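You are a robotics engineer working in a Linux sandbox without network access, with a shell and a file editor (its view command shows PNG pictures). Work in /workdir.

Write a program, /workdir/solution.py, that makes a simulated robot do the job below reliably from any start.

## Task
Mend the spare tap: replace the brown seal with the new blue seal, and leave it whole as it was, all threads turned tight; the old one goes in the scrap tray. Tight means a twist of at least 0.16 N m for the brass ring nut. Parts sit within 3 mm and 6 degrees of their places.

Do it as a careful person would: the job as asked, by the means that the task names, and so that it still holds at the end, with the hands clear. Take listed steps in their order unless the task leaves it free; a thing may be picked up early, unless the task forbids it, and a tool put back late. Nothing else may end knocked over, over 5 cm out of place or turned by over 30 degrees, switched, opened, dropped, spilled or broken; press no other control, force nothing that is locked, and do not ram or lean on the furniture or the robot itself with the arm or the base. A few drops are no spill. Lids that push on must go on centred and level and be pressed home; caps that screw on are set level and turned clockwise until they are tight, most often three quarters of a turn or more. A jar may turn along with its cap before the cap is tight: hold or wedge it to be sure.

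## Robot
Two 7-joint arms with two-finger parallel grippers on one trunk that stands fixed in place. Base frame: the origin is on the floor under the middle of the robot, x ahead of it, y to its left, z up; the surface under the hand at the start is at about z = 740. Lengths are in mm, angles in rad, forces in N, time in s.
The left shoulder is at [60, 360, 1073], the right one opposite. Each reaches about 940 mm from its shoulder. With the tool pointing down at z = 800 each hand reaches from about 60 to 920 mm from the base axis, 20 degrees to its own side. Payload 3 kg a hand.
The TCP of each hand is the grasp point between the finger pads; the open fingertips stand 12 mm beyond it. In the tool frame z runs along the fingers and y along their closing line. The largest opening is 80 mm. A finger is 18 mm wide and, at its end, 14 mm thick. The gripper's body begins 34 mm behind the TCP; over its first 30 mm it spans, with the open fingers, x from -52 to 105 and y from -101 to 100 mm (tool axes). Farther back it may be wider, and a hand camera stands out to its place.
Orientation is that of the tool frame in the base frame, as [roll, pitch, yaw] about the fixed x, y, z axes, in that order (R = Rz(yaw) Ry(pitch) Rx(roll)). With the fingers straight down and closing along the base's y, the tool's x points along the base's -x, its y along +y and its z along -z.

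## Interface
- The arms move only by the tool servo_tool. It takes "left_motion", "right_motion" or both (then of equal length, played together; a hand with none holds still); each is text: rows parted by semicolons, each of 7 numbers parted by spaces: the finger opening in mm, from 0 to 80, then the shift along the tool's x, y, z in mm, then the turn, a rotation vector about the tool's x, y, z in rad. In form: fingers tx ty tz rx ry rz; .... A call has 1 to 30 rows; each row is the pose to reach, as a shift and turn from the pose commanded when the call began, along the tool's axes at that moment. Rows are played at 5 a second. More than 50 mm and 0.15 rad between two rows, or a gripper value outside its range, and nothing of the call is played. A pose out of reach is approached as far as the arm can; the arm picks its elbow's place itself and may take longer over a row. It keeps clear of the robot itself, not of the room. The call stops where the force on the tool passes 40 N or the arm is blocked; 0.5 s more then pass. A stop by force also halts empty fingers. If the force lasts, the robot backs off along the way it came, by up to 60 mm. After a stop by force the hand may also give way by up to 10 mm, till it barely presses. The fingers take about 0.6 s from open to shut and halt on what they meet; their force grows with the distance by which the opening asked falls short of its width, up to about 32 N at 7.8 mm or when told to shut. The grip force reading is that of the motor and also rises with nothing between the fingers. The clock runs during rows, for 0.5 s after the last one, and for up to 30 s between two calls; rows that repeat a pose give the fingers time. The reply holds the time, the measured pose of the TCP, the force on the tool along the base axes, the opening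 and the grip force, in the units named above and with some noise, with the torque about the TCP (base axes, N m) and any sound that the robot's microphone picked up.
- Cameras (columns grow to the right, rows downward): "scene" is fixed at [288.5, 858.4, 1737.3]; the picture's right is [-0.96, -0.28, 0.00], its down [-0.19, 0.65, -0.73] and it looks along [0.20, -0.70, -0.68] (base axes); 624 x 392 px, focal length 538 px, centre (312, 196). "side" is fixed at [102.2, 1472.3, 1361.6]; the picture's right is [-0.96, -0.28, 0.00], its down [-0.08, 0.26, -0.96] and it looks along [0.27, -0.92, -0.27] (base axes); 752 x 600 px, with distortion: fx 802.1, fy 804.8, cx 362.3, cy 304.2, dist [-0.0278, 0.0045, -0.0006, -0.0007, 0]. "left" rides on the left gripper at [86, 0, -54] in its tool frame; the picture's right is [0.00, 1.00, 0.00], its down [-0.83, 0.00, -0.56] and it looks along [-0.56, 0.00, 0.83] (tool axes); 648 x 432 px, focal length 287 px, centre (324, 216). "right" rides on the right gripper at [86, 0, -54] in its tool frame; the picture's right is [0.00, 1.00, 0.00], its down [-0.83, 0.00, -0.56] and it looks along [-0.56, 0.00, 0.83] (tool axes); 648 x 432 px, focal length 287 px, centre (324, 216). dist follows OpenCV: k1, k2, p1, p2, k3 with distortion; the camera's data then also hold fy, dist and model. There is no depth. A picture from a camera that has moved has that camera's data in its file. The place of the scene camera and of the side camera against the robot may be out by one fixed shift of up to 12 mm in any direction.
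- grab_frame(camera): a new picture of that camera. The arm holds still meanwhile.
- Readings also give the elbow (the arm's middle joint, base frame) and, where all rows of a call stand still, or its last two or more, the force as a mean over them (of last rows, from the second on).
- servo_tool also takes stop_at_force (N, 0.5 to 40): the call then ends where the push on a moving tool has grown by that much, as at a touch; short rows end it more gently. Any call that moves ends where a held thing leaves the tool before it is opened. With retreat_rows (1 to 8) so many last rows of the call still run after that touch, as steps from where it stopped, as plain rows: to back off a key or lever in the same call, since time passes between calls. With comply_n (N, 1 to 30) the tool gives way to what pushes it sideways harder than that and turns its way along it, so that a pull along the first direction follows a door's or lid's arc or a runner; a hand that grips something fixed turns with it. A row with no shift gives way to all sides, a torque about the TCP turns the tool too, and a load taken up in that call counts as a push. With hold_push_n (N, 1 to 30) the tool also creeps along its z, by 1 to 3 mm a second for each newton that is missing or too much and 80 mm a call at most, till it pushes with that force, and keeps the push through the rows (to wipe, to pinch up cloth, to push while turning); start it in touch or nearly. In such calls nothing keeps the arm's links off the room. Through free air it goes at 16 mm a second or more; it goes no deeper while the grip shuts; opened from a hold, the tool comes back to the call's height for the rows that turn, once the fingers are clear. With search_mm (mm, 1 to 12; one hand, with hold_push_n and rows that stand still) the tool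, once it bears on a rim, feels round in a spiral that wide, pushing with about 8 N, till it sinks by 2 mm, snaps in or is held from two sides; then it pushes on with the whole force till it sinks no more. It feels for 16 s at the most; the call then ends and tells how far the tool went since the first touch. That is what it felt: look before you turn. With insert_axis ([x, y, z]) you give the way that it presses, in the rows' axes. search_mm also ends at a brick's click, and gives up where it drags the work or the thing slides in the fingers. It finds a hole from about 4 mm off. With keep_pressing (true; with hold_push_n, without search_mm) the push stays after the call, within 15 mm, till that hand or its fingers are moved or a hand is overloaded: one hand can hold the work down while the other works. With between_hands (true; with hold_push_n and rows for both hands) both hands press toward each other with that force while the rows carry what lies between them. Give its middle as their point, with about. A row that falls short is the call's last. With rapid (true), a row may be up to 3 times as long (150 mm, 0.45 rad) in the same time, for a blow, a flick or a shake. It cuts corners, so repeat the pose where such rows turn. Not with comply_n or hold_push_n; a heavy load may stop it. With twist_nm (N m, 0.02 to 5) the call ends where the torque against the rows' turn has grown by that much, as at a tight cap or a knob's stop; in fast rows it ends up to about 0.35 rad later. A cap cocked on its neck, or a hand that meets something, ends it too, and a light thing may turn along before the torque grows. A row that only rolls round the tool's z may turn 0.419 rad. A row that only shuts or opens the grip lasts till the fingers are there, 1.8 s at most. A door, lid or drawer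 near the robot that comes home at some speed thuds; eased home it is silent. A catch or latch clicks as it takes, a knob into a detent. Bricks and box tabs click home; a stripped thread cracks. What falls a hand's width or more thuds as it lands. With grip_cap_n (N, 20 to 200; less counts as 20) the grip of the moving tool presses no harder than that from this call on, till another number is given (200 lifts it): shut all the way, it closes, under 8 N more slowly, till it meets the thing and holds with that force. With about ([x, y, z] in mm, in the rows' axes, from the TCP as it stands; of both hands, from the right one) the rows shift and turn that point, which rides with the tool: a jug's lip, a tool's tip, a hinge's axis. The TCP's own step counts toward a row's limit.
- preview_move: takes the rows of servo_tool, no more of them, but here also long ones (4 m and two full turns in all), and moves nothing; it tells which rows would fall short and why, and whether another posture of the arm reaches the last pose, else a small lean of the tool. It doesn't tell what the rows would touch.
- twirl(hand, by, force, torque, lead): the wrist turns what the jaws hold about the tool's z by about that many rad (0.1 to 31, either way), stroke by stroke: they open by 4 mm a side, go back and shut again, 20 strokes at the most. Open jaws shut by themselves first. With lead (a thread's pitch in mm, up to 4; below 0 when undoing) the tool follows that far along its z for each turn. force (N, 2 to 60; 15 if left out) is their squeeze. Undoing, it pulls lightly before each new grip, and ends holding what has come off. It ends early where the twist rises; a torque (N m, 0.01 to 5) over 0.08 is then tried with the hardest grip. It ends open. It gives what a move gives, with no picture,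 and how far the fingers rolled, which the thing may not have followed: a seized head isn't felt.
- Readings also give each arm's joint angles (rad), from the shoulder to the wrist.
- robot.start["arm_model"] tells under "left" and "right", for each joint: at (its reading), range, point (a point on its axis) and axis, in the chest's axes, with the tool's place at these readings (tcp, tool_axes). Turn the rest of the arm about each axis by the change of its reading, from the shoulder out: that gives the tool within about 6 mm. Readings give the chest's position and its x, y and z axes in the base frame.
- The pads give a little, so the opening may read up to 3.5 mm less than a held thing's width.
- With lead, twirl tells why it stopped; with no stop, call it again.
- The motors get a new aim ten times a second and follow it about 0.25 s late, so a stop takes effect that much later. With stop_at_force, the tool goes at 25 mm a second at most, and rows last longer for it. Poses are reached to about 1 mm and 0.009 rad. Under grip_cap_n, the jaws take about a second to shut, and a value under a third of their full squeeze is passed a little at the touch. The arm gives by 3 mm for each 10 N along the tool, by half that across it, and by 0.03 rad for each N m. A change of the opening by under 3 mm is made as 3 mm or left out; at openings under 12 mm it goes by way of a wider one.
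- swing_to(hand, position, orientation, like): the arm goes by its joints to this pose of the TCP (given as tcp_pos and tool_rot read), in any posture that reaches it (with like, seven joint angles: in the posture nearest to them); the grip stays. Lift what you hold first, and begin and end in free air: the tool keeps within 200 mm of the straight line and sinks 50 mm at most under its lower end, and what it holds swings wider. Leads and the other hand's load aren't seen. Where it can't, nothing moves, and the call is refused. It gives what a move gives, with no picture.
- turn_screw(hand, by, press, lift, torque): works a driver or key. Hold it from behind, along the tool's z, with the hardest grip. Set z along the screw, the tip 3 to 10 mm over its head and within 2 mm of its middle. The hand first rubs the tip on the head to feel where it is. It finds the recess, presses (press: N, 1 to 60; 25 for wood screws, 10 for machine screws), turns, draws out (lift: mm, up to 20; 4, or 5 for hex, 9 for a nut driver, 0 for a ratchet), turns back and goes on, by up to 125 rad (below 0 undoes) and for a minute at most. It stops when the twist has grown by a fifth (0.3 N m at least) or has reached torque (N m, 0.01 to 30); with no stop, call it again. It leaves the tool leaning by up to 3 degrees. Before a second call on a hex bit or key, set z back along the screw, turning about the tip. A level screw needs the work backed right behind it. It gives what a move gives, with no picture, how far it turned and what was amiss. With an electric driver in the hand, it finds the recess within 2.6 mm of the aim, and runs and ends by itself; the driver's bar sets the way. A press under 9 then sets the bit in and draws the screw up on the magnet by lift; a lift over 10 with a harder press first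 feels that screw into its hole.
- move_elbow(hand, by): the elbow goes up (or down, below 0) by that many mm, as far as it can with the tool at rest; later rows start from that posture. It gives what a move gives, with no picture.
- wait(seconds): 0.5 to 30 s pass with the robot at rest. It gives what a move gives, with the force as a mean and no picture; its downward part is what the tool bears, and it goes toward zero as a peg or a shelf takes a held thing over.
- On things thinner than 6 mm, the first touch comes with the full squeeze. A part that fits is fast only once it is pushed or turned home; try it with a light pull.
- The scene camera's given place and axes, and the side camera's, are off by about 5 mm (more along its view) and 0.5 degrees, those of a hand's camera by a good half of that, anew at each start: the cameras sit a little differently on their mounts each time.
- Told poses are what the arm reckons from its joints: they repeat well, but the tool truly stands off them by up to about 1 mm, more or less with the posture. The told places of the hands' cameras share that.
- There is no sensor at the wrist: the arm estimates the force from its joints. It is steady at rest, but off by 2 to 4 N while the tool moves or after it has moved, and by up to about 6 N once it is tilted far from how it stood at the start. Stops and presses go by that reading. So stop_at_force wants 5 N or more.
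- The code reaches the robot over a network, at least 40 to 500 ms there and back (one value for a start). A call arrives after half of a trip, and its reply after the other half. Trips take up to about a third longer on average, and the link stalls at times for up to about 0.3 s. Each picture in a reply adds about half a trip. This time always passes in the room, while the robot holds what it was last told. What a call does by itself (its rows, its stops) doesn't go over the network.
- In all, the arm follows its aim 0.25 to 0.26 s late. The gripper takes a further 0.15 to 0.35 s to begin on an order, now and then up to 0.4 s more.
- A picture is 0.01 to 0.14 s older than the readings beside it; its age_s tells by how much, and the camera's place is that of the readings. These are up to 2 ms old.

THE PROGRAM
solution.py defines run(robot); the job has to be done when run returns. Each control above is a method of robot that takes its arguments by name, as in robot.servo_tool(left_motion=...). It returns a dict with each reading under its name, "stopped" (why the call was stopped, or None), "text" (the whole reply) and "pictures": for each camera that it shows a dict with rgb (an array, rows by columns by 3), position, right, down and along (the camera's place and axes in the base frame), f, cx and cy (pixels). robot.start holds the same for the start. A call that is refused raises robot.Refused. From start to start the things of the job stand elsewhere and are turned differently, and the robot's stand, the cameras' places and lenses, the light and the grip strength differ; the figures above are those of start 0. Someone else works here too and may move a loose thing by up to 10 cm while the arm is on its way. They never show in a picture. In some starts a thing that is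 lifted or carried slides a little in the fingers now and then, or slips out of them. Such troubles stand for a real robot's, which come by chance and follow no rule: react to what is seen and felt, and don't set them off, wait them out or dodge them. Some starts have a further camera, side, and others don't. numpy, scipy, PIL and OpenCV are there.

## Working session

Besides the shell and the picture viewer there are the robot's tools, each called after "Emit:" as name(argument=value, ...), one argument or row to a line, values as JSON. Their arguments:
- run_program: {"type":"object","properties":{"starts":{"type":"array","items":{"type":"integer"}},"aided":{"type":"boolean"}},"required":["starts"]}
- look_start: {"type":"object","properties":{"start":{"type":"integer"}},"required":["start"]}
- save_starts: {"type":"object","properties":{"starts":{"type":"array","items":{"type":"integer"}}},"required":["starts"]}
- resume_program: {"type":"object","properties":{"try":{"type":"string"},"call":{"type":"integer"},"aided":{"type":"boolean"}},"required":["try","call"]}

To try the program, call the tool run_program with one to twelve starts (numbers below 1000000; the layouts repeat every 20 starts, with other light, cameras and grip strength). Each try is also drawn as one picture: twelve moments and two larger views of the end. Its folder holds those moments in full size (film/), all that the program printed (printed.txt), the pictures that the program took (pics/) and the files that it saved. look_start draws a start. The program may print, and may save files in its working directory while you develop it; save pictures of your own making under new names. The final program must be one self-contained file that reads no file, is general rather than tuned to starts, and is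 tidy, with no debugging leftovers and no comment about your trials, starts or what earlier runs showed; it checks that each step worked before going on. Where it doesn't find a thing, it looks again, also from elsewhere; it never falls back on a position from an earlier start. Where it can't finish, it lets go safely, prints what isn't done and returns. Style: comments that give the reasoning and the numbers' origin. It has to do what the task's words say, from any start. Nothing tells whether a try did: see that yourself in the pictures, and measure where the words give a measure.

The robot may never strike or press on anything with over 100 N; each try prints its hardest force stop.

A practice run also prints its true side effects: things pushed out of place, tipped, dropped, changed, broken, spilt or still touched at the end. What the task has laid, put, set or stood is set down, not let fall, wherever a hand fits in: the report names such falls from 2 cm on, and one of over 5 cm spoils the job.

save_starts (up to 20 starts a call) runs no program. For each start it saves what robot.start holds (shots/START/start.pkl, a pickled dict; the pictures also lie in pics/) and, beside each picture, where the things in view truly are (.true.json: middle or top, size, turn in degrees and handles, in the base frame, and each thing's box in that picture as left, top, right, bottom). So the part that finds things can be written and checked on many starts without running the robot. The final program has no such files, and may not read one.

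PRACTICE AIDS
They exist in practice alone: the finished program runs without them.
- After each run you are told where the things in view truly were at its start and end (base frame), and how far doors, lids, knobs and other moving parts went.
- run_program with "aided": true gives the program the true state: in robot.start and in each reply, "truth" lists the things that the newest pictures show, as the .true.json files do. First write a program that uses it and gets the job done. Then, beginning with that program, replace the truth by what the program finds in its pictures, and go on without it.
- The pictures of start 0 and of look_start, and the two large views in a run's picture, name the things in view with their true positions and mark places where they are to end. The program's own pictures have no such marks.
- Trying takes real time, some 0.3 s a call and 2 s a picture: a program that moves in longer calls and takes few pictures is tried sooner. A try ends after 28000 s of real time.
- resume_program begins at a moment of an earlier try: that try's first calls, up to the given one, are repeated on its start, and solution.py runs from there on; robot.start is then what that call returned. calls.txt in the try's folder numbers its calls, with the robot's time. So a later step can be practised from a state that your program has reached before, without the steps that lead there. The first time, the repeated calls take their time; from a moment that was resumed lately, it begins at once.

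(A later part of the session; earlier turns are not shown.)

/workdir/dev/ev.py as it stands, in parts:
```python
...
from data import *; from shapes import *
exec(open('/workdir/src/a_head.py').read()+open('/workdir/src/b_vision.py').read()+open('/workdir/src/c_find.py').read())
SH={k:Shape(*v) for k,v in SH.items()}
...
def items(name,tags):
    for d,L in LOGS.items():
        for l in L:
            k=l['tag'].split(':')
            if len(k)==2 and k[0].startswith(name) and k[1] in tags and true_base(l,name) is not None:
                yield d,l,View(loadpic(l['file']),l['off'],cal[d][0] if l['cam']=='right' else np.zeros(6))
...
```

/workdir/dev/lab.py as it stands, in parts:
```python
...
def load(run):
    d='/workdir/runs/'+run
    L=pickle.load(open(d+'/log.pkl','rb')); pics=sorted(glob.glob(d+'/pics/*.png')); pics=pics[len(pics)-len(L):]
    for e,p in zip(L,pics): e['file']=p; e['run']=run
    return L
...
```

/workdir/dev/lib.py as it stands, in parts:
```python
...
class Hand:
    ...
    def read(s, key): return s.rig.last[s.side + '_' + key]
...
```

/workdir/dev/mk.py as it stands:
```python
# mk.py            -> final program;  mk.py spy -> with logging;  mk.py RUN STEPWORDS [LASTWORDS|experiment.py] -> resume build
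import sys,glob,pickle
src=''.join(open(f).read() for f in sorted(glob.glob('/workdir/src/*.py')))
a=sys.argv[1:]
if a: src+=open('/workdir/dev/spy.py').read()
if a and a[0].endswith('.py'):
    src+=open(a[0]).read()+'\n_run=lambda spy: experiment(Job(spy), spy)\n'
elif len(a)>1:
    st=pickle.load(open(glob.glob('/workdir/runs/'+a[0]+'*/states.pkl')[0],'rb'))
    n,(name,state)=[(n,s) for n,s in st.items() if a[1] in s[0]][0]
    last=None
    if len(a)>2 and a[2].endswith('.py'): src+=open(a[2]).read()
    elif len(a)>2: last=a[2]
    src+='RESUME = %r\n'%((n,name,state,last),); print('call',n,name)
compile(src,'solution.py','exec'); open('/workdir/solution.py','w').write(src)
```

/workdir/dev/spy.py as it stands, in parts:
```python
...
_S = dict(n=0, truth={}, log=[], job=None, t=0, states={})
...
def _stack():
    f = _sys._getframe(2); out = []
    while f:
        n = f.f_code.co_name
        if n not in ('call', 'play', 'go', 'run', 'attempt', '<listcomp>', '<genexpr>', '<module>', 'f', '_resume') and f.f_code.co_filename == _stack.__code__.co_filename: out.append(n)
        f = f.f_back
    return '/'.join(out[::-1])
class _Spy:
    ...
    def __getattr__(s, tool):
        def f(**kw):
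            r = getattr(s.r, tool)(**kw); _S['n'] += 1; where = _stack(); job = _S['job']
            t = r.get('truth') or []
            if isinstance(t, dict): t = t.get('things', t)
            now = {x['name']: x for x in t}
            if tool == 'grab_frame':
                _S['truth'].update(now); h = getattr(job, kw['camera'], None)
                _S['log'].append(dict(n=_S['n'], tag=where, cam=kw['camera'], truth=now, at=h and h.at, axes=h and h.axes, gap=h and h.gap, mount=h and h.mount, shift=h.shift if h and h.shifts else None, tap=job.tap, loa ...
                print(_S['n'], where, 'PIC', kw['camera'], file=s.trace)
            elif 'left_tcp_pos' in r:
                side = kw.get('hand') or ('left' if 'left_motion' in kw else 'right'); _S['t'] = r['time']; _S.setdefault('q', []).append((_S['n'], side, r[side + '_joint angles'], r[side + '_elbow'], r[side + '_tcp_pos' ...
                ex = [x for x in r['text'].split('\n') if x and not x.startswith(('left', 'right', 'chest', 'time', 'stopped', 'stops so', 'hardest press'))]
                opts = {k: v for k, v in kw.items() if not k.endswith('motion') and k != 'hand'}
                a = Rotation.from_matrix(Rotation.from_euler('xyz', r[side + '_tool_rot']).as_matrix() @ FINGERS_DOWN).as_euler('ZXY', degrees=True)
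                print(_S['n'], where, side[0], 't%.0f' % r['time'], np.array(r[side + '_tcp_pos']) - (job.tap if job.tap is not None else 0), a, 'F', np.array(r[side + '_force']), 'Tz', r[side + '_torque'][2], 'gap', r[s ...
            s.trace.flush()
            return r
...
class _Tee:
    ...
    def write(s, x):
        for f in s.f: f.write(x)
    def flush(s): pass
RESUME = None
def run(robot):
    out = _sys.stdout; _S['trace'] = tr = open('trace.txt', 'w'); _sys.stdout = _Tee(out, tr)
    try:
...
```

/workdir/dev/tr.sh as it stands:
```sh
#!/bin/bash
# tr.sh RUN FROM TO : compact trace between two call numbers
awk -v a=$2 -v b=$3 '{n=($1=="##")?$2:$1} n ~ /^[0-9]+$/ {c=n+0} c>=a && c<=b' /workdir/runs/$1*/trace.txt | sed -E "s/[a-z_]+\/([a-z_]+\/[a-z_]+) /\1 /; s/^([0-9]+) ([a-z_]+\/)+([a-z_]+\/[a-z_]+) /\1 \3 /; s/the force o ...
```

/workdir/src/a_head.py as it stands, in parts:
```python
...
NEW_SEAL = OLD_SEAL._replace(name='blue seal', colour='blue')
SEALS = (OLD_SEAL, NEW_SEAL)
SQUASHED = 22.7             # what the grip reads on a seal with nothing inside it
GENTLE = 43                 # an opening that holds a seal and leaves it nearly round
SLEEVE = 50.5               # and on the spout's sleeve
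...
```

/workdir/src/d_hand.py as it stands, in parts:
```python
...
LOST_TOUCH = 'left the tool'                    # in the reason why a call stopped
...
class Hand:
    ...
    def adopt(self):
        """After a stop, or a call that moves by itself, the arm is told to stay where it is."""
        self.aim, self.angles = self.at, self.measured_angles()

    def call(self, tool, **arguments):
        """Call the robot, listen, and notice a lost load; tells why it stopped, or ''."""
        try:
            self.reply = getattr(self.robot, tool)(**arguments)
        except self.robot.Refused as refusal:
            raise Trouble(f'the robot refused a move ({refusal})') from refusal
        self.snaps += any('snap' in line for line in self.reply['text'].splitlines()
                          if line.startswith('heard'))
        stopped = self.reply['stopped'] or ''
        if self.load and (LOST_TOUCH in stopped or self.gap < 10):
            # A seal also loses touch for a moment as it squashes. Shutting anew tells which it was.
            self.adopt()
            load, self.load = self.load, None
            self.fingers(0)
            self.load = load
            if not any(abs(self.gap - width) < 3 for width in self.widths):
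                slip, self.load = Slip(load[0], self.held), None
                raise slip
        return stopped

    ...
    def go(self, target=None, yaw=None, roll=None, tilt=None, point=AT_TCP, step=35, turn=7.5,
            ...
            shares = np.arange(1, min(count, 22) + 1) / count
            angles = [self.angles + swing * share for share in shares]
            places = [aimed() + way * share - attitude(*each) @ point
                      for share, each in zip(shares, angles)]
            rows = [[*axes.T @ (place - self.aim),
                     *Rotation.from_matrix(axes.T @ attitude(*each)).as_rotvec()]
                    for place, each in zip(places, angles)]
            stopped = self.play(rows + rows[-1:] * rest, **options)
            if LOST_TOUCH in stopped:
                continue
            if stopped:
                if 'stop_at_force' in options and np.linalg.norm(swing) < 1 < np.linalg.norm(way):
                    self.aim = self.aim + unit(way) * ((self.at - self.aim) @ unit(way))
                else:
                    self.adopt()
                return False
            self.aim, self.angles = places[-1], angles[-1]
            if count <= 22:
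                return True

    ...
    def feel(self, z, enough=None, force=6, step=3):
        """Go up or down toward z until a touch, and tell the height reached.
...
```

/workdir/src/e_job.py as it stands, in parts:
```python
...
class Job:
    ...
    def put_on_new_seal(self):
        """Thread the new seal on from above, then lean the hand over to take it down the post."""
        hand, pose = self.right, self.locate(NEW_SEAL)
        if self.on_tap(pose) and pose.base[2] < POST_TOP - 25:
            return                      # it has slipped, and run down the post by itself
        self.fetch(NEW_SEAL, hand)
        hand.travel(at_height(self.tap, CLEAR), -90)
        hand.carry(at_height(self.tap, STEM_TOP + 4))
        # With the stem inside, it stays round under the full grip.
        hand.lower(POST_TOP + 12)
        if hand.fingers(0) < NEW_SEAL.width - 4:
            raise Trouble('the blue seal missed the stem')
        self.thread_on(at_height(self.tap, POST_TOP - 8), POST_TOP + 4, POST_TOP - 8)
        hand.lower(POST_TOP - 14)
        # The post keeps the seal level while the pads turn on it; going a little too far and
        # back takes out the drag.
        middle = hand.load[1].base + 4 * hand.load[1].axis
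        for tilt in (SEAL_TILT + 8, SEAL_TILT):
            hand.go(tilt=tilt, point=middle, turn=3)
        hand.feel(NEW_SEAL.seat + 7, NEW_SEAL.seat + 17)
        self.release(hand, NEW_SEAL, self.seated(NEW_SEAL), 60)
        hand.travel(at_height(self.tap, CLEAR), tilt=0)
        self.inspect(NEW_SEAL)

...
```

```bash
cd /workdir; python - <<'E'
p='src/a_head.py'; s=open(p).read()
s=s.replace("GENTLE = 43                 # an opening that holds a seal and leaves it nearly round","GENTLE = 36                 # an opening that holds a seal but squashes it only halfway")
open(p,'w').write(s)
p='src/d_hand.py'; s=open(p).read()
old=s[s.index("        if self.load and (LOST_TOUCH in stopped"):s.index("            load, self.load = self.load, None")]
new='''        if LOST_TOUCH in stopped:
            self.adopt()
        if self.load and (LOST_TOUCH in stopped or self.gap < 10):
            # A seal also loses touch for a moment as it squashes. Shutting anew tells which it was.
'''
s=s.replace(old,new)
open(p,'w').write(s)
E
python dev/mk.py 056_start22 "put on the blue seal"
```

```text
call 157 put on the blue seal
```

Emit:
resume_program(
  try="056_start22",
  call=157,
  aided=true,
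)

```text
start 22: the program ran to its end; ended at 616 s after 126 calls; force stops 0; side effects: none; picture: runs/060_start22/film.png
truly, at the start (base frame, mm): foot gasket middle [685.0, -200.0, 777.0], turned -90.0 degrees; foot flange middle [685.0, -200.0, 785.0], turned -90.0 degrees; blue seal middle [602.0, -139.0, 756.0], turned -109.0 degrees; swivel spout middle [621.0, -155.0, 839.0], turned 145.0 degrees; slip ring middle [685.0, -199.0, 840.0], turned -90.0 degrees; dome cover middle [685.0, -200.0, 856.0], turned -90.0 degrees; chrome handle middle [685.0, -237.0, 887.0], turned -90.0 degrees; brown seal middle [685.0, -200.0, 795.0], turned -90.0 degrees; scrap top [755.0, 10.0, 744.0], turned -90.0 degrees; swan neck spout middle [675.0, 280.0, 810.0], turned -90.0 degrees; blue knob middle [575.0, 290.0, 753.0], turned -90.0 degrees; clear housing middle [565.0, 380.0, 804.0], turned -90.0 degrees; clear housing middle [665.0, 380.0, 804.0], turned -90.0 degrees; ring rest middle [625.0, -73.0, 746.0], turned -109.0 degrees; scrap tray middle [755.0, 10.0, 751.0], turned -90.0 degrees; clear housing middle [765.0, 380.0, 804.0], turned -90.0 degrees
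truly, at the end (base frame, mm): foot gasket middle [685.0, -200.0, 777.0], turned -90.0 degrees; foot flange middle [685.0, -200.0, 785.0], turned -90.0 degrees; blue seal middle [685.0, -200.0, 795.0], turned 162.0 degrees; swivel spout middle [621.0, -155.0, 839.0], turned 145.0 degrees; slip ring middle [685.0, -199.0, 839.0], turned -171.0 degrees; valve cartridge middle [685.0, -200.0, 853.0], turned -90.0 degrees; brass ring nut middle [685.0, -200.0, 852.0], turned -42.0 degrees; dome cover middle [685.0, -200.0, 856.0], turned -90.0 degrees; chrome handle middle [685.0, -237.0, 887.0], turned -90.0 degrees; brown seal middle [756.0, 11.0, 748.0], turned -89.0 degrees; scrap top [755.0, 10.0, 744.0], turned -90.0 degrees; ring rest middle [625.0, -69.0, 746.0], turned -109.0 degrees; clear housing middle [565.0, 380.0, 804.0], turned -90.0 degrees; scrap tray middle [755.0, 10.0, 751.0], turned -90.0 degrees; swan neck spout middle [675.0, 280.0, 810.0], turned -90.0 degrees; leaflet middle [926.0, -227.0, 873.0], turned -89.0 degrees
  @164 blue seal at [-83.  61. 752.] err [0.  0.9 0. ] lean 0/0 head -0/-109 score 0.83
t=616 calls=283
```

```bash
cd /workdir; dev/tr.sh 060_start22 170 290 260 | grep -v "carry/travel\|hover/\|release/rise\|pick_up/travel" | cut -c1-330; grep twirl -A0 runs/060_start22/calls.txt; grep -h "tighten" runs/060_start22/trace.txt
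```

```text
170 grasp/feel r t345 [-83.2 61.4 766.3] [0.2 -0.1 0. ] F [-1.2 -0.4 0.6] gap 69.8 E328,-362,1260 {f8} 
171 grasp/fingers r t348 [-83.1 61.3 766.7] [0.2 -0.1 0. ] F [-1.4 -0.4 3.4] gap 36.3 E327,-363,1260 
172 pick_up/rise r t350 [-83.7 61.1 944.2] [0.2 -0.1 0. ] F [-0.3 -0.2 -1.7] gap 36.3 E239,-369,1344 
173 put_on_new_seal/travel r t354 [-0.6 0.6 944.7] [-89.6 -0. 0. ] F [-0.9 -0.2 -1.8] gap 36.3 E272,-358,1321 
175 lower/feel r t357 [-0.5 0.1 881.9] [-90.1 0. 0. ] F [0.2 -0.8 1.1] gap 49.3 E294,-353,1299 {f6} 
176 put_on_new_seal/fingers r t358 [-0.5 -0. 881.8] [-90.1 0. 0. ] F [0.1 -1. 1.2] gap 49.9 E294,-353,1299 
177 check_load/view PIC right
 load blue seal moved [0. 0. 0.] axis [-0. -0.1] head -90.3 score 0.47 base z 867.1 ERR [-1.7 -0.1 0.1] true tilt 0 yaw 160.0
180 lower/feel r t362 [0.3 0.7 868.7] [-90.1 0. 0. ] F [1. -0.6 0.1] gap 49.9 E299,-347,1295 {f6} r6 TOUCH 
181 lower/feel r t364 [-0.2 -0. 855.8] [-90.1 0. 0. ] F [-1.4 -0.1 -0.4] gap 49.9 E303,-342,1290 {f6} 
182 lower/feel r t364 [-0. 0.3 855.7] [-90. -0.1 -0. ] F [-4.1 -1.1 0.2] gap 49.9 E303,-342,1289 {f6} 
183 put_on_new_seal r t370 [0.2 -9. 850.5] [-89.9 -0.2 65.1] F [-1.5 4.7 2.8] gap 49.6 E314,-531,1185 
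184 put_on_new_seal r t370 [0.2 -9.3 850. ] [-89.9 -0.1 67.9] F [-2.3 4.8 1.8] gap 49.6 E313,-536,1176 
185 put_on_new_seal r t372 [0.2 -8.7 850.7] [-89.8 0. 60.2] F [-3.6 1.8 -0.9] gap 49.6 E315,-519,1202 
186 put_on_new_seal/feel r t373 [-0.2 -8.8 848.9] [-89.9 0.2 60.1] F [-0.6 1.7 -2.2] gap 49.6 E315,-519,1202 {f6} r2 TOUCH 
187 put_on_new_seal/feel r t374 [0.1 -8.7 844. ] [-89.9 0.2 60.1] F [0.1 1.5 -2.3] gap 49.6 E315,-518,1199 {f6} r3 TOUCH 
188 put_on_new_seal/feel r t376 [0.2 -8.4 837.3] [-89.9 0.2 60.1] F [-0.2 1.4 -1.8] gap 49.6 E319,-518,1194 {f6} r5 TOUCH 
189 put_on_new_seal/feel r t377 [0.1 -8.7 833.2] [-89.9 0.2 60.1] F [-1.4 0.7 -1.6] gap 49.6 E319,-517,1191 {f6} r3 TOUCH 
190 put_on_new_seal/feel r t378 [-0. -8.8 831.8] [-89.9 0.2 60.1] F [-0.2 1. -2.8] gap 49.6 E319,-517,1191 {f6} r2 TOUCH 
191 release/fingers r t380 [0.1 -8.8 831.7] [-89.9 0.2 60.1] F [0.1 1. -2.8] gap 59.8 E319,-517,1191 
193 put_on_new_seal/travel r t384 [0.2 -0.7 944.7] [-90.2 -0.2 0.1] F [-0.4 -0.8 0.2] gap 59.8 E273,-359,1320 
194 inspect/view PIC right
## 194 put on the spout
198 lift_spout/view PIC right
199 lift_spout/travel r t396 [20.6 -201.4 818.3] [-160. 0.1 -0.2] F [0. 0. -0.3] gap 44.6 E292,-558,1187 
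200 grasp/feel r t399 [20.5 -201.6 793.4] [-160. 0.1 -0.1] F [0.5 0.5 -0.5] gap 44.6 E298,-559,1176 {f8} 
201 grasp/fingers r t400 [20.4 -201.5 793.5] [-160. 0. -0.1] F [0. 0.7 -0.6] gap 18.9 E298,-559,1176 
202 fetch/lift_spout r t401 [22. -201.3 798.6] [-160. -0.2 -2. ] F [-2.2 -0.5 -2.6] gap 18.9 E300,-553,1176 
203 fetch/lift_spout r t403 [21.5 -200.8 834.1] [-160. -0.2 -1.9] F [0. -0.9 -3.3] gap 18.9 E292,-552,1197 
204 lift_spout/rise r t405 [21. -201.5 944.9] [-160. -0.2 -1.9] F [1.1 1. -3.1] gap 18.9 E266,-546,1241 
206 check_load/view PIC right
 load spout moved [-1.8 -0.7 0.9] axis [0.9 -0.2] head 145.8 score 0.71 base z 905.9 ERR [-1.5 -0.6 2.1] true tilt 1 yaw 146.0
208 hang_spout/view PIC right
210 lower/feel r t413 [-52.1 35.2 888.5] [145.4 -0.2 -3.1] F [1.4 -0.6 -2.8] gap 18.9 E306,-456,1265 {f6} 
211 hang_spout/view PIC right
212 lower/feel r t418 [-52.2 35. 848.5] [145.5 -0.2 -3. ] F [1. -1.2 -2.6] gap 18.9 E318,-455,1248 {f6} r15 TOUCH 
213 lower/feel r t420 [-52.2 35.7 842. ] [145.5 -0.2 -2.9] F [0.6 -1.3 -1.8] gap 18.9 E320,-454,1244 {f6} r4 TOUCH 
214 release/fingers r t421 [-52.4 35. 841.7] [145.5 -0.2 -2.9] F [0.1 0.4 0.5] gap 45.0 E321,-455,1244 
216 inspect/view PIC right
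## 216 put on the slip ring
219 pick_up/view PIC right
221 grasp/feel r t431 [-150.5 -94.3 753. ] [90.1 -0.1 -0.1] F [-1.4 -0.5 0.7] gap 69.8 E282,-471,1284 {f8} 
222 grasp/fingers r t433 [-150.6 -94.4 753.2] [90.1 -0.1 -0.1] F [-1.3 -0.4 0.8] gap 50.2 E282,-471,1284 
223 pick_up/rise r t435 [-151. -95.1 944.1] [90.1 -0.1 -0.1] F [-1.2 -0.5 -1. ] gap 50.2 E149,-425,1381 
224 put_on/travel r t438 [-0. -1.1 946.1] [145.6 0.2 0. ] F [-0.2 -0.4 -1. ] gap 50.2 E298,-447,1279 
225 check_load/view PIC right
 load slip ring moved [0.2 -0. 2.6] axis [-0. -0.8] head 0.1 score 0.50 base z 935.5 ERR [-1.4 -0.2 2.5] true tilt 0 yaw -81.0
228 lower/feel r t445 [0.8 -0.1 849.2] [145.6 -0.8 -0.1] F [-0.8 -1.1 2.3] gap 50.2 E328,-450,1237 {f6} r20 TOUCH 
229 release/fingers r t448 [1.1 -0.3 848.8] [145.6 -0.8 -0.1] F [-1.4 -0.9 1. ] gap 69.1 E328,-450,1236 
231 inspect/view PIC right
## 231 put on the ring nut
234 pick_up/view PIC right
236 grasp/feel r t457 [-149.2 -169.8 755.8] [90.1 -0.1 -0.3] F [0.4 -0.5 2.2] gap 69.1 E262,-497,1290 {f8} 
237 grasp/fingers r t459 [-149.2 -169.8 755.9] [90.1 -0.1 -0.3] F [0.5 -0.6 2.2] gap 49.0 E262,-497,1290 
238 pick_up/rise r t461 [-149.6 -169.4 945. ] [90.2 -0.1 -0.4] F [0.2 -1.6 -1.4] gap 49.0 E135,-414,1385 
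239 put_on/travel r t464 [0.9 -0.2 945.1] [145.2 -0.2 0. ] F [-0.3 -0.3 -0.1] gap 49.0 E297,-441,1283 
240 check_load/view PIC right
 load ring nut moved [-0. 0. 0.] axis [0.3 0.1] head -154.7 score 0.62 base z 929.2 ERR [-0.8 -1. 0.7] true tilt 0 yaw -49.0
242 lower/feel r t469 [-0.1 0.3 864. ] [145.3 -0.1 0. ] F [1. -0.4 1.5] gap 48.7 E322,-444,1247 {f6} r16 TOUCH 
243 put_on/tighten r t544 [-0.8 0.5 860.6] [12.3 0.9 0.1] F [-0.1 -0.1 -0.8] gap 74.4 E293,-313,1296 {'by': 25, 'force': 20, 'torque': 0.3, 'lead': 1.5} the twist at the wrist rose to the torque asked for ['fingers rolled: 18.518', 'strokes: 8']
244 release/fingers r t546 [-0.8 0.4 860.7] [12.3 0.9 0.1] F [-0.1 -0.1 -0.7] gap 68.2 E293,-313,1296 
246 inspect/view PIC right
## 246 put on the dome
249 pick_up/view PIC right
251 grasp/feel r t556 [-150.9 -245. 756.2] [89.9 -0. -0.2] F [-1.3 -1. 0.4] gap 76.3 E274,-405,1315 {f8} 
252 grasp/fingers r t558 [-151. -245. 756.] [89.9 -0. -0.2] F [-1.3 -1. 0.5] gap 55.5 E274,-405,1315 
253 pick_up/rise r t560 [-151.6 -245.4 944.7] [89.9 -0. -0.2] F [-0.5 0.1 -1.5] gap 55.5 E140,-373,1389 
254 put_on/travel r t563 [-0.7 0.3 944.8] [145.6 -0. 0. ] F [-0.1 0.1 -0.7] gap 55.5 E267,-338,1325 
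255 check_load/view PIC right
 load dome moved [-0.8 -0. 2. ] axis [-0.2 -0.5] head 0.6 score 0.84 base z 930.8 ERR [-0.6 -0.4 1.8] true tilt 0 yaw -90.0
258 lower/feel r t569 [-0.7 0.3 861.1] [145.5 -0.5 0.4] F [-0.2 0.2 -0.9] gap 55.5 E298,-336,1295 {f6} r16 TOUCH 
259 put_on/press_home r t572 [-0.7 0.7 859.4] [145.5 -0.5 0.6] F [-0.4 -0.3 0.3] gap 55.5 E299,-336,1294 {f26} r11 TOUCH 
260 release/fingers r t574 [-0.8 0.6 859.1] [145.5 -0.5 0.6] F [-0.3 -0.3 0. ] gap 76.6 E299,-336,1294 
262 inspect/view PIC right
## 262 put on the handle
265 pick_up/view PIC right
267 grasp/feel r t584 [-150.2 -320.1 758.7] [90. -0.1 0.2] F [1. -0.3 -0.5] gap 57.7 E272,-435,1309 {f8} 
268 grasp/fingers r t586 [-150.3 -320.1 758.7] [90. -0. 0.2] F [0.7 -0.4 -0.4] gap 37.8 E272,-435,1309 
269 pick_up/rise r t588 [-150.3 -320.4 944.1] [90. -0. 0.1] F [-0.1 0. -1.8] gap 37.8 E151,-391,1384 
270 put_on/travel r t591 [-0.4 0.3 944.5] [90. -0.1 0.2] F [-1. -1.4 -1.7] gap 37.8 E265,-334,1325 
271 check_load/view PIC right
 load handle moved [0. 0. 0.] axis [0. 0.1] head -89.9 score 0.72 base z 925.8 ERR [0.7 -0. 0.1] true tilt 0 yaw -90.0
273 lower/feel r t596 [-0. -0. 889.] [90. -0.1 0.2] F [0.1 -0.4 0.7] gap 37.8 E287,-332,1306 {f6} r9 TOUCH 
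274 put_on/press_home r t599 [0.1 0.3 887.7] [90. -0.1 0.2] F [-1.4 -0.9 1.3] gap 37.8 E288,-332,1304 {f26} r11 TOUCH 
275 release/fingers r t601 [0.1 0.3 887.7] [90. -0.1 0.2] F [-0.9 -0.5 0.4] gap 57.7 E288,-332,1304 
277 inspect/view PIC right
## 277 swing the spout back
279 swing_spout_back/travel r t608 [-94.7 65.2 887.8] [-34.5 -0.1 -0.3] F [-0.9 -1.3 -0.2] gap 77.8 E230,-289,1342 
280 grasp/feel r t611 [-94.8 65.4 857.6] [-34.5 -0.1 -0.3] F [0.9 -0.8 0.5] gap 77.8 E245,-283,1330 {f8} 
281 grasp/fingers r t613 [-94.9 65.5 857.8] [-34.5 -0.1 -0.3] F [0.7 -0.6 0.4] gap 18.6 E245,-283,1330 
282 release/fingers r t614 [-94.9 65.4 857.8] [-34.5 -0.1 -0.3] F [0.7 -0.7 0.2] gap 44.6 E245,-283,1330 
t=616 calls=283
243 544.4 s twirl
243 put_on/tighten r t544 [ -0.8   0.5 860.6] [12.3  0.9  0.1] F [-0.1 -0.1 -0.8] Tz 0.12 gap 74.4 E293,-313,1296 {'by': 25, 'force': 20, 'torque': 0.3, 'lead': 1.5} the twist at the wrist rose to the torque asked for ['fingers rolled: 18.518', 'strokes: 8']
```

```bash
cd /workdir; for r in runs/050_start*; do echo -n "$r: "; grep "put_on_new_seal/feel\|new_seal/release/fingers" $r/trace.txt | sed -E 's/.*\[ *[-0-9.]+ +[-0-9.]+ +([0-9.]+) *\] \[.*gap ([0-9.]+).*/\1/' | tr '\n' ' '; echo; done; grep "put_on_new_seal/feel" runs/060_start22/trace.txt | cut -c1-330
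```

```text
runs/050_start21: 805.3 805.3 
runs/050_start22: 
runs/050_start23: 845.6 843.3 832.3 830.9 830.9 
runs/050_start24: 805.6 805.6 
runs/050_start25: 850.8 850.8 
runs/050_start26: 832.1 804.1 804.1 
runs/050_start27: 805.6 805.4 
runs/050_start28: 805.1 805.2 
runs/050_start29: 
runs/050_start30: 848.3 847. 846.9 
186 put_on_new_seal/feel r t373 [ -0.2  -8.8 848.9] [-89.9   0.2  60.1] F [-0.6  1.7 -2.2] Tz -0.11 gap 49.6 E315,-519,1202 {'stop_at_force': 6} r2 the force on the tool changed by as much as was asked; the commande 
187 put_on_new_seal/feel r t374 [  0.1  -8.7 844. ] [-89.9   0.2  60.1] F [ 0.1  1.5 -2.3] Tz 0.04 gap 49.6 E315,-518,1199 {'stop_at_force': 6} r3 the force on the tool changed by as much as was asked; the commande 
188 put_on_new_seal/feel r t376 [  0.2  -8.4 837.3] [-89.9   0.2  60.1] F [-0.2  1.4 -1.8] Tz -0.1 gap 49.6 E319,-518,1194 {'stop_at_force': 6} r5 the force on the tool changed by as much as was asked; the commande 
189 put_on_new_seal/feel r t377 [  0.1  -8.7 833.2] [-89.9   0.2  60.1] F [-1.4  0.7 -1.6] Tz -0.09 gap 49.6 E319,-517,1191 {'stop_at_force': 6} r3 the force on the tool changed by as much as was asked; the commande 
190 put_on_new_seal/feel r t378 [ -0.   -8.8 831.8] [-89.9   0.2  60.1] F [-0.2  1.  -2.8] Tz -0.1 gap 49.6 E319,-517,1191 {'stop_at_force': 6} r2 the force on the tool changed by as much as was asked; the commande 
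```

```bash
cd /workdir; python - <<'E'
p='src/e_job.py'; s=open(p).read()
s=s.replace("        hand.feel(NEW_SEAL.seat + 7, NEW_SEAL.seat + 17)\n","        # The rubber drags on the post with up to 10 N.\n        hand.feel(NEW_SEAL.seat + 10, NEW_SEAL.seat + 17, force=15)\n")
open(p,'w').write(s)
E
python dev/mk.py 050_start25 "put on the blue seal" "put on the blue seal"
```

```text
call 156 put on the blue seal
```

Emit:
resume_program(
  try="050_start25",
  call=156,
  aided=true,
)

```text
start 25: the program ran to its end; ended at 433 s after 35 calls; force stops 0; side effects: none; picture: runs/061_start25/film.png
truly, at the start (base frame, mm): foot gasket middle [685.0, -100.0, 777.0], turned -90.0 degrees; foot flange middle [685.0, -100.0, 785.0], turned -90.0 degrees; blue seal middle [579.0, -65.0, 756.0], turned -66.0 degrees; swivel spout middle [621.0, -55.0, 839.0], turned 145.0 degrees; slip ring middle [685.0, -99.0, 840.0], turned -90.0 degrees; dome cover middle [685.0, -100.0, 856.0], turned -90.0 degrees; chrome handle middle [685.0, -137.0, 887.0], turned -90.0 degrees; brown seal middle [685.0, -100.0, 795.0], turned -90.0 degrees; scrap top [755.0, 110.0, 744.0], turned -90.0 degrees; swan neck spout middle [675.0, 380.0, 810.0], turned -90.0 degrees; clear housing middle [665.0, 480.0, 804.0], turned -90.0 degrees; blue knob middle [575.0, 390.0, 753.0], turned -90.0 degrees; clear housing middle [565.0, 480.0, 804.0], turned -90.0 degrees; scrap tray middle [755.0, 110.0, 751.0], turned -90.0 degrees; clear housing middle [765.0, 480.0, 804.0], turned -90.0 degrees; ring rest middle [550.0, -1.0, 746.0], turned -66.0 degrees
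truly, at the end (base frame, mm): foot gasket middle [685.0, -100.0, 777.0], turned -90.0 degrees; foot flange middle [686.0, -100.0, 785.0], turned -90.0 degrees; blue seal middle [685.0, -100.0, 795.0], turned 170.0 degrees; swivel spout middle [691.0, -307.0, 791.0], turned -160.0 degrees; slip ring middle [532.0, -195.0, 744.0], turned -137.0 degrees; valve cartridge middle [685.0, -100.0, 853.0], turned -90.0 degrees; brass ring nut middle [535.0, -270.0, 748.0], turned -107.0 degrees; dome cover middle [535.0, -345.0, 752.0], turned -146.0 degrees; chrome handle middle [535.0, -457.0, 758.0], turned -90.0 degrees; brown seal middle [753.0, 112.0, 748.0], turned -86.0 degrees; scrap top [755.0, 110.0, 744.0], turned -90.0 degrees; ring rest middle [551.0, -2.0, 746.0], turned -66.0 degrees; leaflet middle [924.0, -33.0, 873.0], turned -89.0 degrees; clear housing middle [565.0, 480.0, 804.0], turned -90.0 degrees; scrap tray middle [755.0, 110.0, 751.0], turned -90.0 degrees; clear housing middle [665.0, 480.0, 804.0], turned -90.0 degrees
  @163 blue seal at [-106.   35.  752.] err [-0.1  0.4  0. ] lean 0/0 head 0/-66 score 0.85
t=432 calls=191
```

```bash
cd /workdir; dev/tr.sh 061_start25 170 290 200
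```

```text
170 grasp/fingers r t388 [-106.3 34.4 766.4] [30.3 0.3 0. ] F [0.9 -0.3 0.7] gap 36.1 E330,-328,1252 
171 pick_up/rise r t390 [-106.2 34.2 945.1] [30.3 0.2 -0.1] F [0. 0. 2.] gap 36.1 E247,-345,1340 
172 put_on_new_seal/travel r t394 [0.5 -0.3 943.9] [-89.9 -0.2 0.1] F [0.1 -1. 0.9] gap 36.1 E284,-303,1302 
173 carry/travel r t396 [-0.2 0.8 901.6] [-89.9 0.3 -0.1] F [-0.4 -1.5 0.1] gap 36.1 E296,-299,1290 
174 lower/feel r t398 [-0.3 0.3 881.5] [-89.9 0.3 0. ] F [0.6 -0.1 0.5] gap 48.8 E296,-282,1284 {f6} 
175 put_on_new_seal/fingers r t399 [-0.5 0.6 881.6] [-89.9 0.3 -0.1] F [0.4 0. 0.8] gap 49.3 E296,-282,1284 
176 check_load/view PIC right
 load blue seal moved [1.4 0. -1.7] axis [-1.7 0. ] head -120.1 score 0.56 base z 865.5 ERR [1.5 -0.5 -1.5] true tilt 0 yaw 173.0
177 carry/travel r t401 [-0.5 1.9 881.5] [-89.9 0.1 1.8] F [-1.5 -0.1 0.7] gap 49.3 E297,-285,1285 
178 carry/travel r t402 [-0.2 1.3 880.7] [-89.9 0.5 1.5] F [-1.3 0.7 0.4] gap 49.3 E296,-283,1285 
179 lower/feel r t404 [0.3 1. 868.9] [-89.9 0.5 1.5] F [1.6 1.1 1.5] gap 49.4 E296,-274,1280 {f6} r7 TOUCH 
180 lower/feel r t406 [0.3 0.8 868.7] [-89.9 0.5 1.5] F [1.2 0.5 1.5] gap 49.4 E296,-274,1280 {f6} r3 TOUCH 
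181 check_load/view PIC right
 load blue seal moved [0. 0. 0.] axis [-0.1 -0.2] head -120.1 score 0.43 base z 852.5 ERR [0.9 -0.7 -2.5] true tilt 1 yaw 173.0
182 thread_on/search r t411 [0.1 0.4 848.8] [-89.9 0.8 1.6] F [0.4 -1.1 2.8] gap 49.4 E302,-272,1272 {'hold_push_n': 8, 'search_mm': 4} r5 it sank and bears again, or is held from two sides; the comma
183 lower/feel r t412 [-0.3 0.4 856.6] [-89.9 0.8 1.6] F [3.1 -1.5 0.2] gap 49.4 E300,-273,1276 {f6} 
184 put_on_new_seal r t418 [-0.3 -9.4 853.2] [-89.7 1.1 64.8] F [-0.3 3.3 3.3] gap 49.2 E342,-450,1211 
185 put_on_new_seal r t419 [-0.3 -9.8 852.8] [-89.7 0.8 68. ] F [1.3 3.2 4. ] gap 49.2 E343,-457,1201 
186 put_on_new_seal r t420 [0.1 -9.4 852.3] [-89.8 0.8 60.1] F [-0.8 2.2 2.8] gap 49.2 E339,-437,1222 
187 put_on_new_seal/feel r t425 [0.3 -9.4 804.8] [-89.7 0.5 60.4] F [-1.9 4.7 12.7] gap 49.2 E355,-435,1191 {f15} 
188 release/fingers r t427 [0.2 -9.4 805. ] [-89.7 0.4 60.3] F [0.3 1.6 2. ] gap 60.2 E355,-435,1191 
189 release/rise r t430 [0. -10.9 944.5] [-89.9 0.8 60. ] F [-0.3 -0.9 -1.2] gap 60.2 E305,-429,1277 
190 put_on_new_seal/travel r t432 [0.2 -0.2 944.9] [-89.9 1.1 0. ] F [-0.5 -0.1 0.8] gap 60.2 E279,-297,1307 
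191 inspect/view PIC right
t=432 calls=191
```

```bash
cd /workdir; dev/tr.sh 050_start29 172 196 170; python - <<'E'
import pickle
for r in ('046_start9','046_start13','048_start1','048_start2','050_start29'):
    try:
        st=pickle.load(open(f'/workdir/runs/{r}/states.pkl','rb')); print(r,[(n,s[0]) for n,s in st.items()])
    except Exception as e: print(r,e)
E
cat dev/x2.py; tail -3 runs/048_start1/calls.txt runs/048_start2/calls.txt
```

```text
172 carry/travel l t346 [69.7 209.2 872.3] [105.1 -0. 18.2] F [-1.8 -0.2 -0.2] gap 22.9 E317,260,1247 
173 scrap_old_seal/view PIC left
 load brown seal moved [0. 0. 0.] axis [0.2 0. ] head 105.1 score 0.00 base z 854.3 
174 carry/travel l t347 [69.7 209.3 786.9] [105.1 -0. 18.2] F [-2.2 -0.4 -0.5] gap 22.9 E340,254,1202 
175 lower/feel l t350 [69.8 209. 758.8] [105. -0. 18.1] F [-1.1 0.6 -1.2] gap 22.9 E348,252,1184 {f6} 
176 release/fingers l t352 [69.7 209. 758.7] [105. -0. 18.1] F [-1. 0.5 -1.1] gap 55.9 E348,252,1184 
177 release/rise l t354 [68.9 209.3 944.9] [105. -0. 18.1] F [-1.8 -0.9 -1.1] gap 55.9 E297,266,1277 
178 inspect/view PIC left
 brown seal: [0. 0. 0.] 0.0 0.52
## 178 put on the blue seal
179 clear_away/travel l t358 [-205.8 479.5 1079.7] [-0.1 -0.4 19.8] F [-0.2 -2.3 0.7] gap 55.9 E85,370,1398 
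180 look_down/travel r t361 [-152.2 49.2 990.6] [0.2 -0.1 21.9] F [-0.1 -0.6 -1.2] gap 77.7 E250,-331,1336 
181 look_down/view PIC right
182 pick_up/travel r t364 [-138.3 85.5 945.2] [90.7 -0.2 -0.1] F [0.1 -0.2 0.1] gap 69.8 E259,-345,1330 
183 pick_up/travel r t366 [-138.3 85.7 815.8] [90.4 -0.1 -0.1] F [-0.9 -1. 0.5] gap 69.8 E319,-333,1270 
184 pick_up/view PIC right
185 pick_up/travel r t367 [-139.6 86.2 790.6] [90.4 -0.2 -0.1] F [0.2 0.7 0. ] gap 69.8 E328,-326,1257 
186 grasp/feel r t369 [-139.5 86.1 766. ] [90.4 -0.2 -0.1] F [-0.8 0.3 0.3] gap 69.8 E336,-322,1242 {f8} 
187 grasp/fingers r t371 [-139.6 86.2 766.4] [90.4 -0.2 -0.1] F [-1.1 0.5 0.5] gap 22.8 E336,-322,1242 
188 pick_up/rise r t373 [-140.3 85.9 945.2] [90.4 -0.2 -0.1] F [-0.8 0. -0.7] gap 22.8 E258,-346,1330 
189 put_on_new_seal/travel r t378 [-17.3 10. 945.7] [-68.2 0.5 0. ] F [-0.9 0.3 -0.1] gap 22.3 E278,-311,1312 
190 put_on_new_seal/travel r t380 [-0.3 -0.2 946.2] [-89.7 0.5 0.1] F [0.1 0.2 0.3] gap 22.3 E282,-306,1306 
191 carry/travel r t381 [-0.7 -0.7 901.4] [-90.2 0.1 0.3] F [-1.2 0. -0.4] gap 22.3 E295,-298,1291 
192 lower/feel r t382 [0.2 0.2 897.3] [-90.2 0.3 0.4] F [0.3 -0.8 -1.2] gap 0.0 E297,-296,1288 {f6} r5 the held thing left the tool; the commanded pose is now the measure
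193 feel/fingers r t384 [0.3 0.2 897.8] [-90.2 0.4 0.4] F [0.2 -0.8 -1.2] gap 0.0 E297,-296,1288 
Trying to put on the blue seal: the blue seal slipped out of the fingers.
194 let_go/fingers r t385 [0.3 0.2 897.8] [-90.2 0.4 0.4] F [0.3 -0.7 -1.2] gap 76.3 E297,-296,1288 
195 let_go/rise r t386 [0.5 0.3 945.8] [-90.2 0.3 0.4] F [-0.3 -0.3 -0.9] gap 76.3 E278,-294,1307 
196 look_at/travel r t390 [6.5 0.3 950.5] [0.2 -0.2 9.8] F [-0.8 -0.3 -0.2] gap 76.3 E313,-315,1273 
046_start9 [(0, 'find the tap'), (23, 'take off the handle'), (36, 'take off the dome'), (48, 'take off the ring nut'), (121, 'take off the slip ring'), (133, 'take off the spout'), (151, 'put the brown seal in the scrap tray'), (177, 'put on the blue seal'), (204, 'put on the spout'), (224, 'put on the slip ring'), (245, 'put on the ring nut'), (261, 'put on the dome'), (278, 'put on the handle'), (352, 'let go')]
046_start13 [(0, 'find the tap'), (23, 'take off the handle'), (36, 'take off the dome'), (48, 'take off the ring nut'), (98, 'take off the slip ring'), (110, 'take off the spout'), (128, 'put the brown seal in the scrap tray'), (188, 'put on the blue seal'), (228, 'put on the spout'), (249, 'put on the slip ring'), (264, 'put on the ring nut'), (279, 'put on the dome'), (305, 'put on the handle'), (367, 'let go')]
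048_start1 [(0, 'find the tap'), (23, 'handle'), (79, 'dome'), (114, 'ring nut'), (207, 'slip ring'), (224, 'spout')]
048_start2 [(0, 'find the tap'), (23, 'handle'), (37, 'dome'), (264, 'ring nut'), (477, 'slip ring'), (495, 'spout')]
050_start29 [(0, 'find the tap'), (23, 'take off the handle'), (36, 'take off the dome'), (48, 'take off the ring nut'), (122, 'take off the slip ring'), (134, 'take off the spout'), (152, 'put the brown seal in the scrap tray'), (178, 'put on the blue seal'), (242, 'let go')]

def experiment(job, robot):
    rng = np.random.default_rng(int(abs(robot.start['right_tcp_pos'][0]) * 10))
    hand = job.right
    job.attempt('find the tap', job.survey)
    def T(name):
        t = [v for k, v in _S['truth'].items() if _NAMES[name] in k][0]
        return np.array(t['centre']), t['tilt'], t['yaw']
    def shots(part, near):
        hand.opening = 78
        hand.look_down(near + [*rng.uniform(-50, 50, 2), 0], rng.choice([0, 90, 180]))
        c = T(part.name)[0]
        hand.look_down(near + [*rng.uniform(-70, 70, 2), 0], rng.choice([45, 135]))
        y = rng.uniform(-40, 60)
        for yaw in (y, y + 110):
            hand.look_at(T(part.name)[0], 190, yaw, 0)
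        print(part.name, 'rests', T(part.name), 'from', near)
        hand.rise(CLEAR)
    def step(name, f): job.attempt(name, f)
    def drop(part, spot, tilt, z, yaw):
        job.fetch(part)
        hand.travel(at_height(spot, CLEAR), yaw)
        hand.travel(at_height(spot, TABLE + z), tilt=tilt, turn=5)
        hand.fingers(part.width + 8); hand.fingers(76)
        hand.rise(CLEAR); hand.travel(tilt=0)
        shots(part, spot)
    def turn(part, centre, heading, end):
        # closing square to `heading`; the hand's camera stands toward heading + 180
        hand.opening = min(part.width + 20, 80)
        grip = centre - 6 * attitude(heading, 0, -30)[:, 2]
        grip[2] = max(grip[2], TABLE + 17)
        hand.travel(at_height(grip, CLEAR), heading, 0, 0)
        hand.travel(grip + 45 * UP, heading, 0, -30)
        hand.view()
        print('feel', hand.feel(grip[2], force=8) - grip[2], 'gap', hand.fingers(0))
        local = hand.axes.T @ (centre - hand.at); local[1] = 0
        hand.go(hand.aim + 45 * UP, step=10)
        hand.travel(at_height(centre, TABLE + 55), tilt=end, point=local, turn=5)
        z = hand.feel(TABLE + 16, TABLE + 40)
        print('down to', z - TABLE, 'centre', (hand.at + hand.axes @ local)[2] - TABLE, hand.reply['stopped'])
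        hand.fingers(min(part.width + 20, 80))
        hand.go(hand.aim + 50 * UP, step=10); hand.rise(CLEAR); hand.travel(tilt=0)
    at = lambda x, y: at_height(job.tap + [x, y, 0], TABLE)
    step('handle', lambda: drop(HANDLE, at(-120, -380), rng.uniform(80, 110), 85, rng.uniform(170, 200)))
    for part, spot in ((DOME, at(-170, -210)), (NUT, at(-190, -100))):
        def one():
            job.fetch(part); hand.travel(at_height(spot, CLEAR), 90); job.lay(hand, spot)
            turn(part, spot + part.face[1] / 2 * UP, 180, 56)
            shots(part, spot)
            c, tilt, _ = T(part.name)
            if 60 < tilt < 120 and rng.random() < 0.8:
                turn(part, c, 180, 48)
                shots(part, spot)
        step(part.name, one)
    def slip():
        job.fetch(SLIP_RING); hand.travel(at_height(at(-20, -260), CLEAR), 90); hand.fingers(70); shots(SLIP_RING, at(-20, -260))
    step('slip ring', slip)
    step('spout', lambda: drop(SPOUT, at(-330, -250), 0, rng.choice([55, 150]), rng.uniform(60, 120)))tail: option used in invalid context -- 3
```

```bash
cd /workdir; python - <<'E'
p='dev/spy.py'; s=open(p).read()
s=s.replace('''        def f(**kw):
            r = getattr(s.r, tool)(**kw); _S['n'] += 1; where = _stack(); job = _S['job']
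''','''        def f(**kw):
            where = _stack(); job = _S['job']; drop = False
            if tool == 'servo_tool' and DROPS:
                side = 'left' if 'left_motion' in kw else 'right'; h = getattr(job, side)
                rng = _S.setdefault('rng', np.random.default_rng(int(sum(s.start['right_tcp_pos']) * 10 + np.asarray(s.start['pictures']['right']['rgb']).sum() % 1000 if 'pictures' in s.start and s.start['pictures'] else 0)))
                if h.load and where.endswith(('rise', 'travel')) and _S.get('drops', {}).get(h.load[0].name, 0) < 2 and 'put_aside' not in where and 'turn_up' not in where and rng.random() < DROPS * (2 if where.endswith('rise') else 1):
                    rows = kw[side + '_motion'].split('; '); rows = rows[:rng.integers(len(rows)) + 1]; last = rows[-1].split(' ', 1)[1]
                    kw = {side + '_motion': '; '.join(rows + ['%.1f %s' % (min(max(h.gap + 6, 56 if h.load[0] in SEALS else 0), 80), last)] * 4)}; drop = True
                    _S.setdefault('drops', {})[h.load[0].name] = _S.get('drops', {}).get(h.load[0].name, 0) + 1
            r = getattr(s.r, tool)(**kw); _S['n'] += 1
            if drop: r = dict(r, stopped='the held thing left the tool'); print('  DROP @%d' % _S['n'], h.load[0].name, '/'.join(where.split('/')[-3:]), np.round(np.array(r[side + '_tcp_pos']) - job.tap))
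''')
s=s.replace("RESUME = None\n","RESUME = None\nDROPS = 0\n")
open(p,'w').write(s)
p='dev/mk.py'; s=open(p).read()
s=s.replace("compile(src","import os\nif os.environ.get('DROPS'): src+='DROPS = %s\\n'%os.environ['DROPS']\ncompile(src")
open(p,'w').write(s)
E
DROPS=0.08 python dev/mk.py spy
```

```text
(no output)
```

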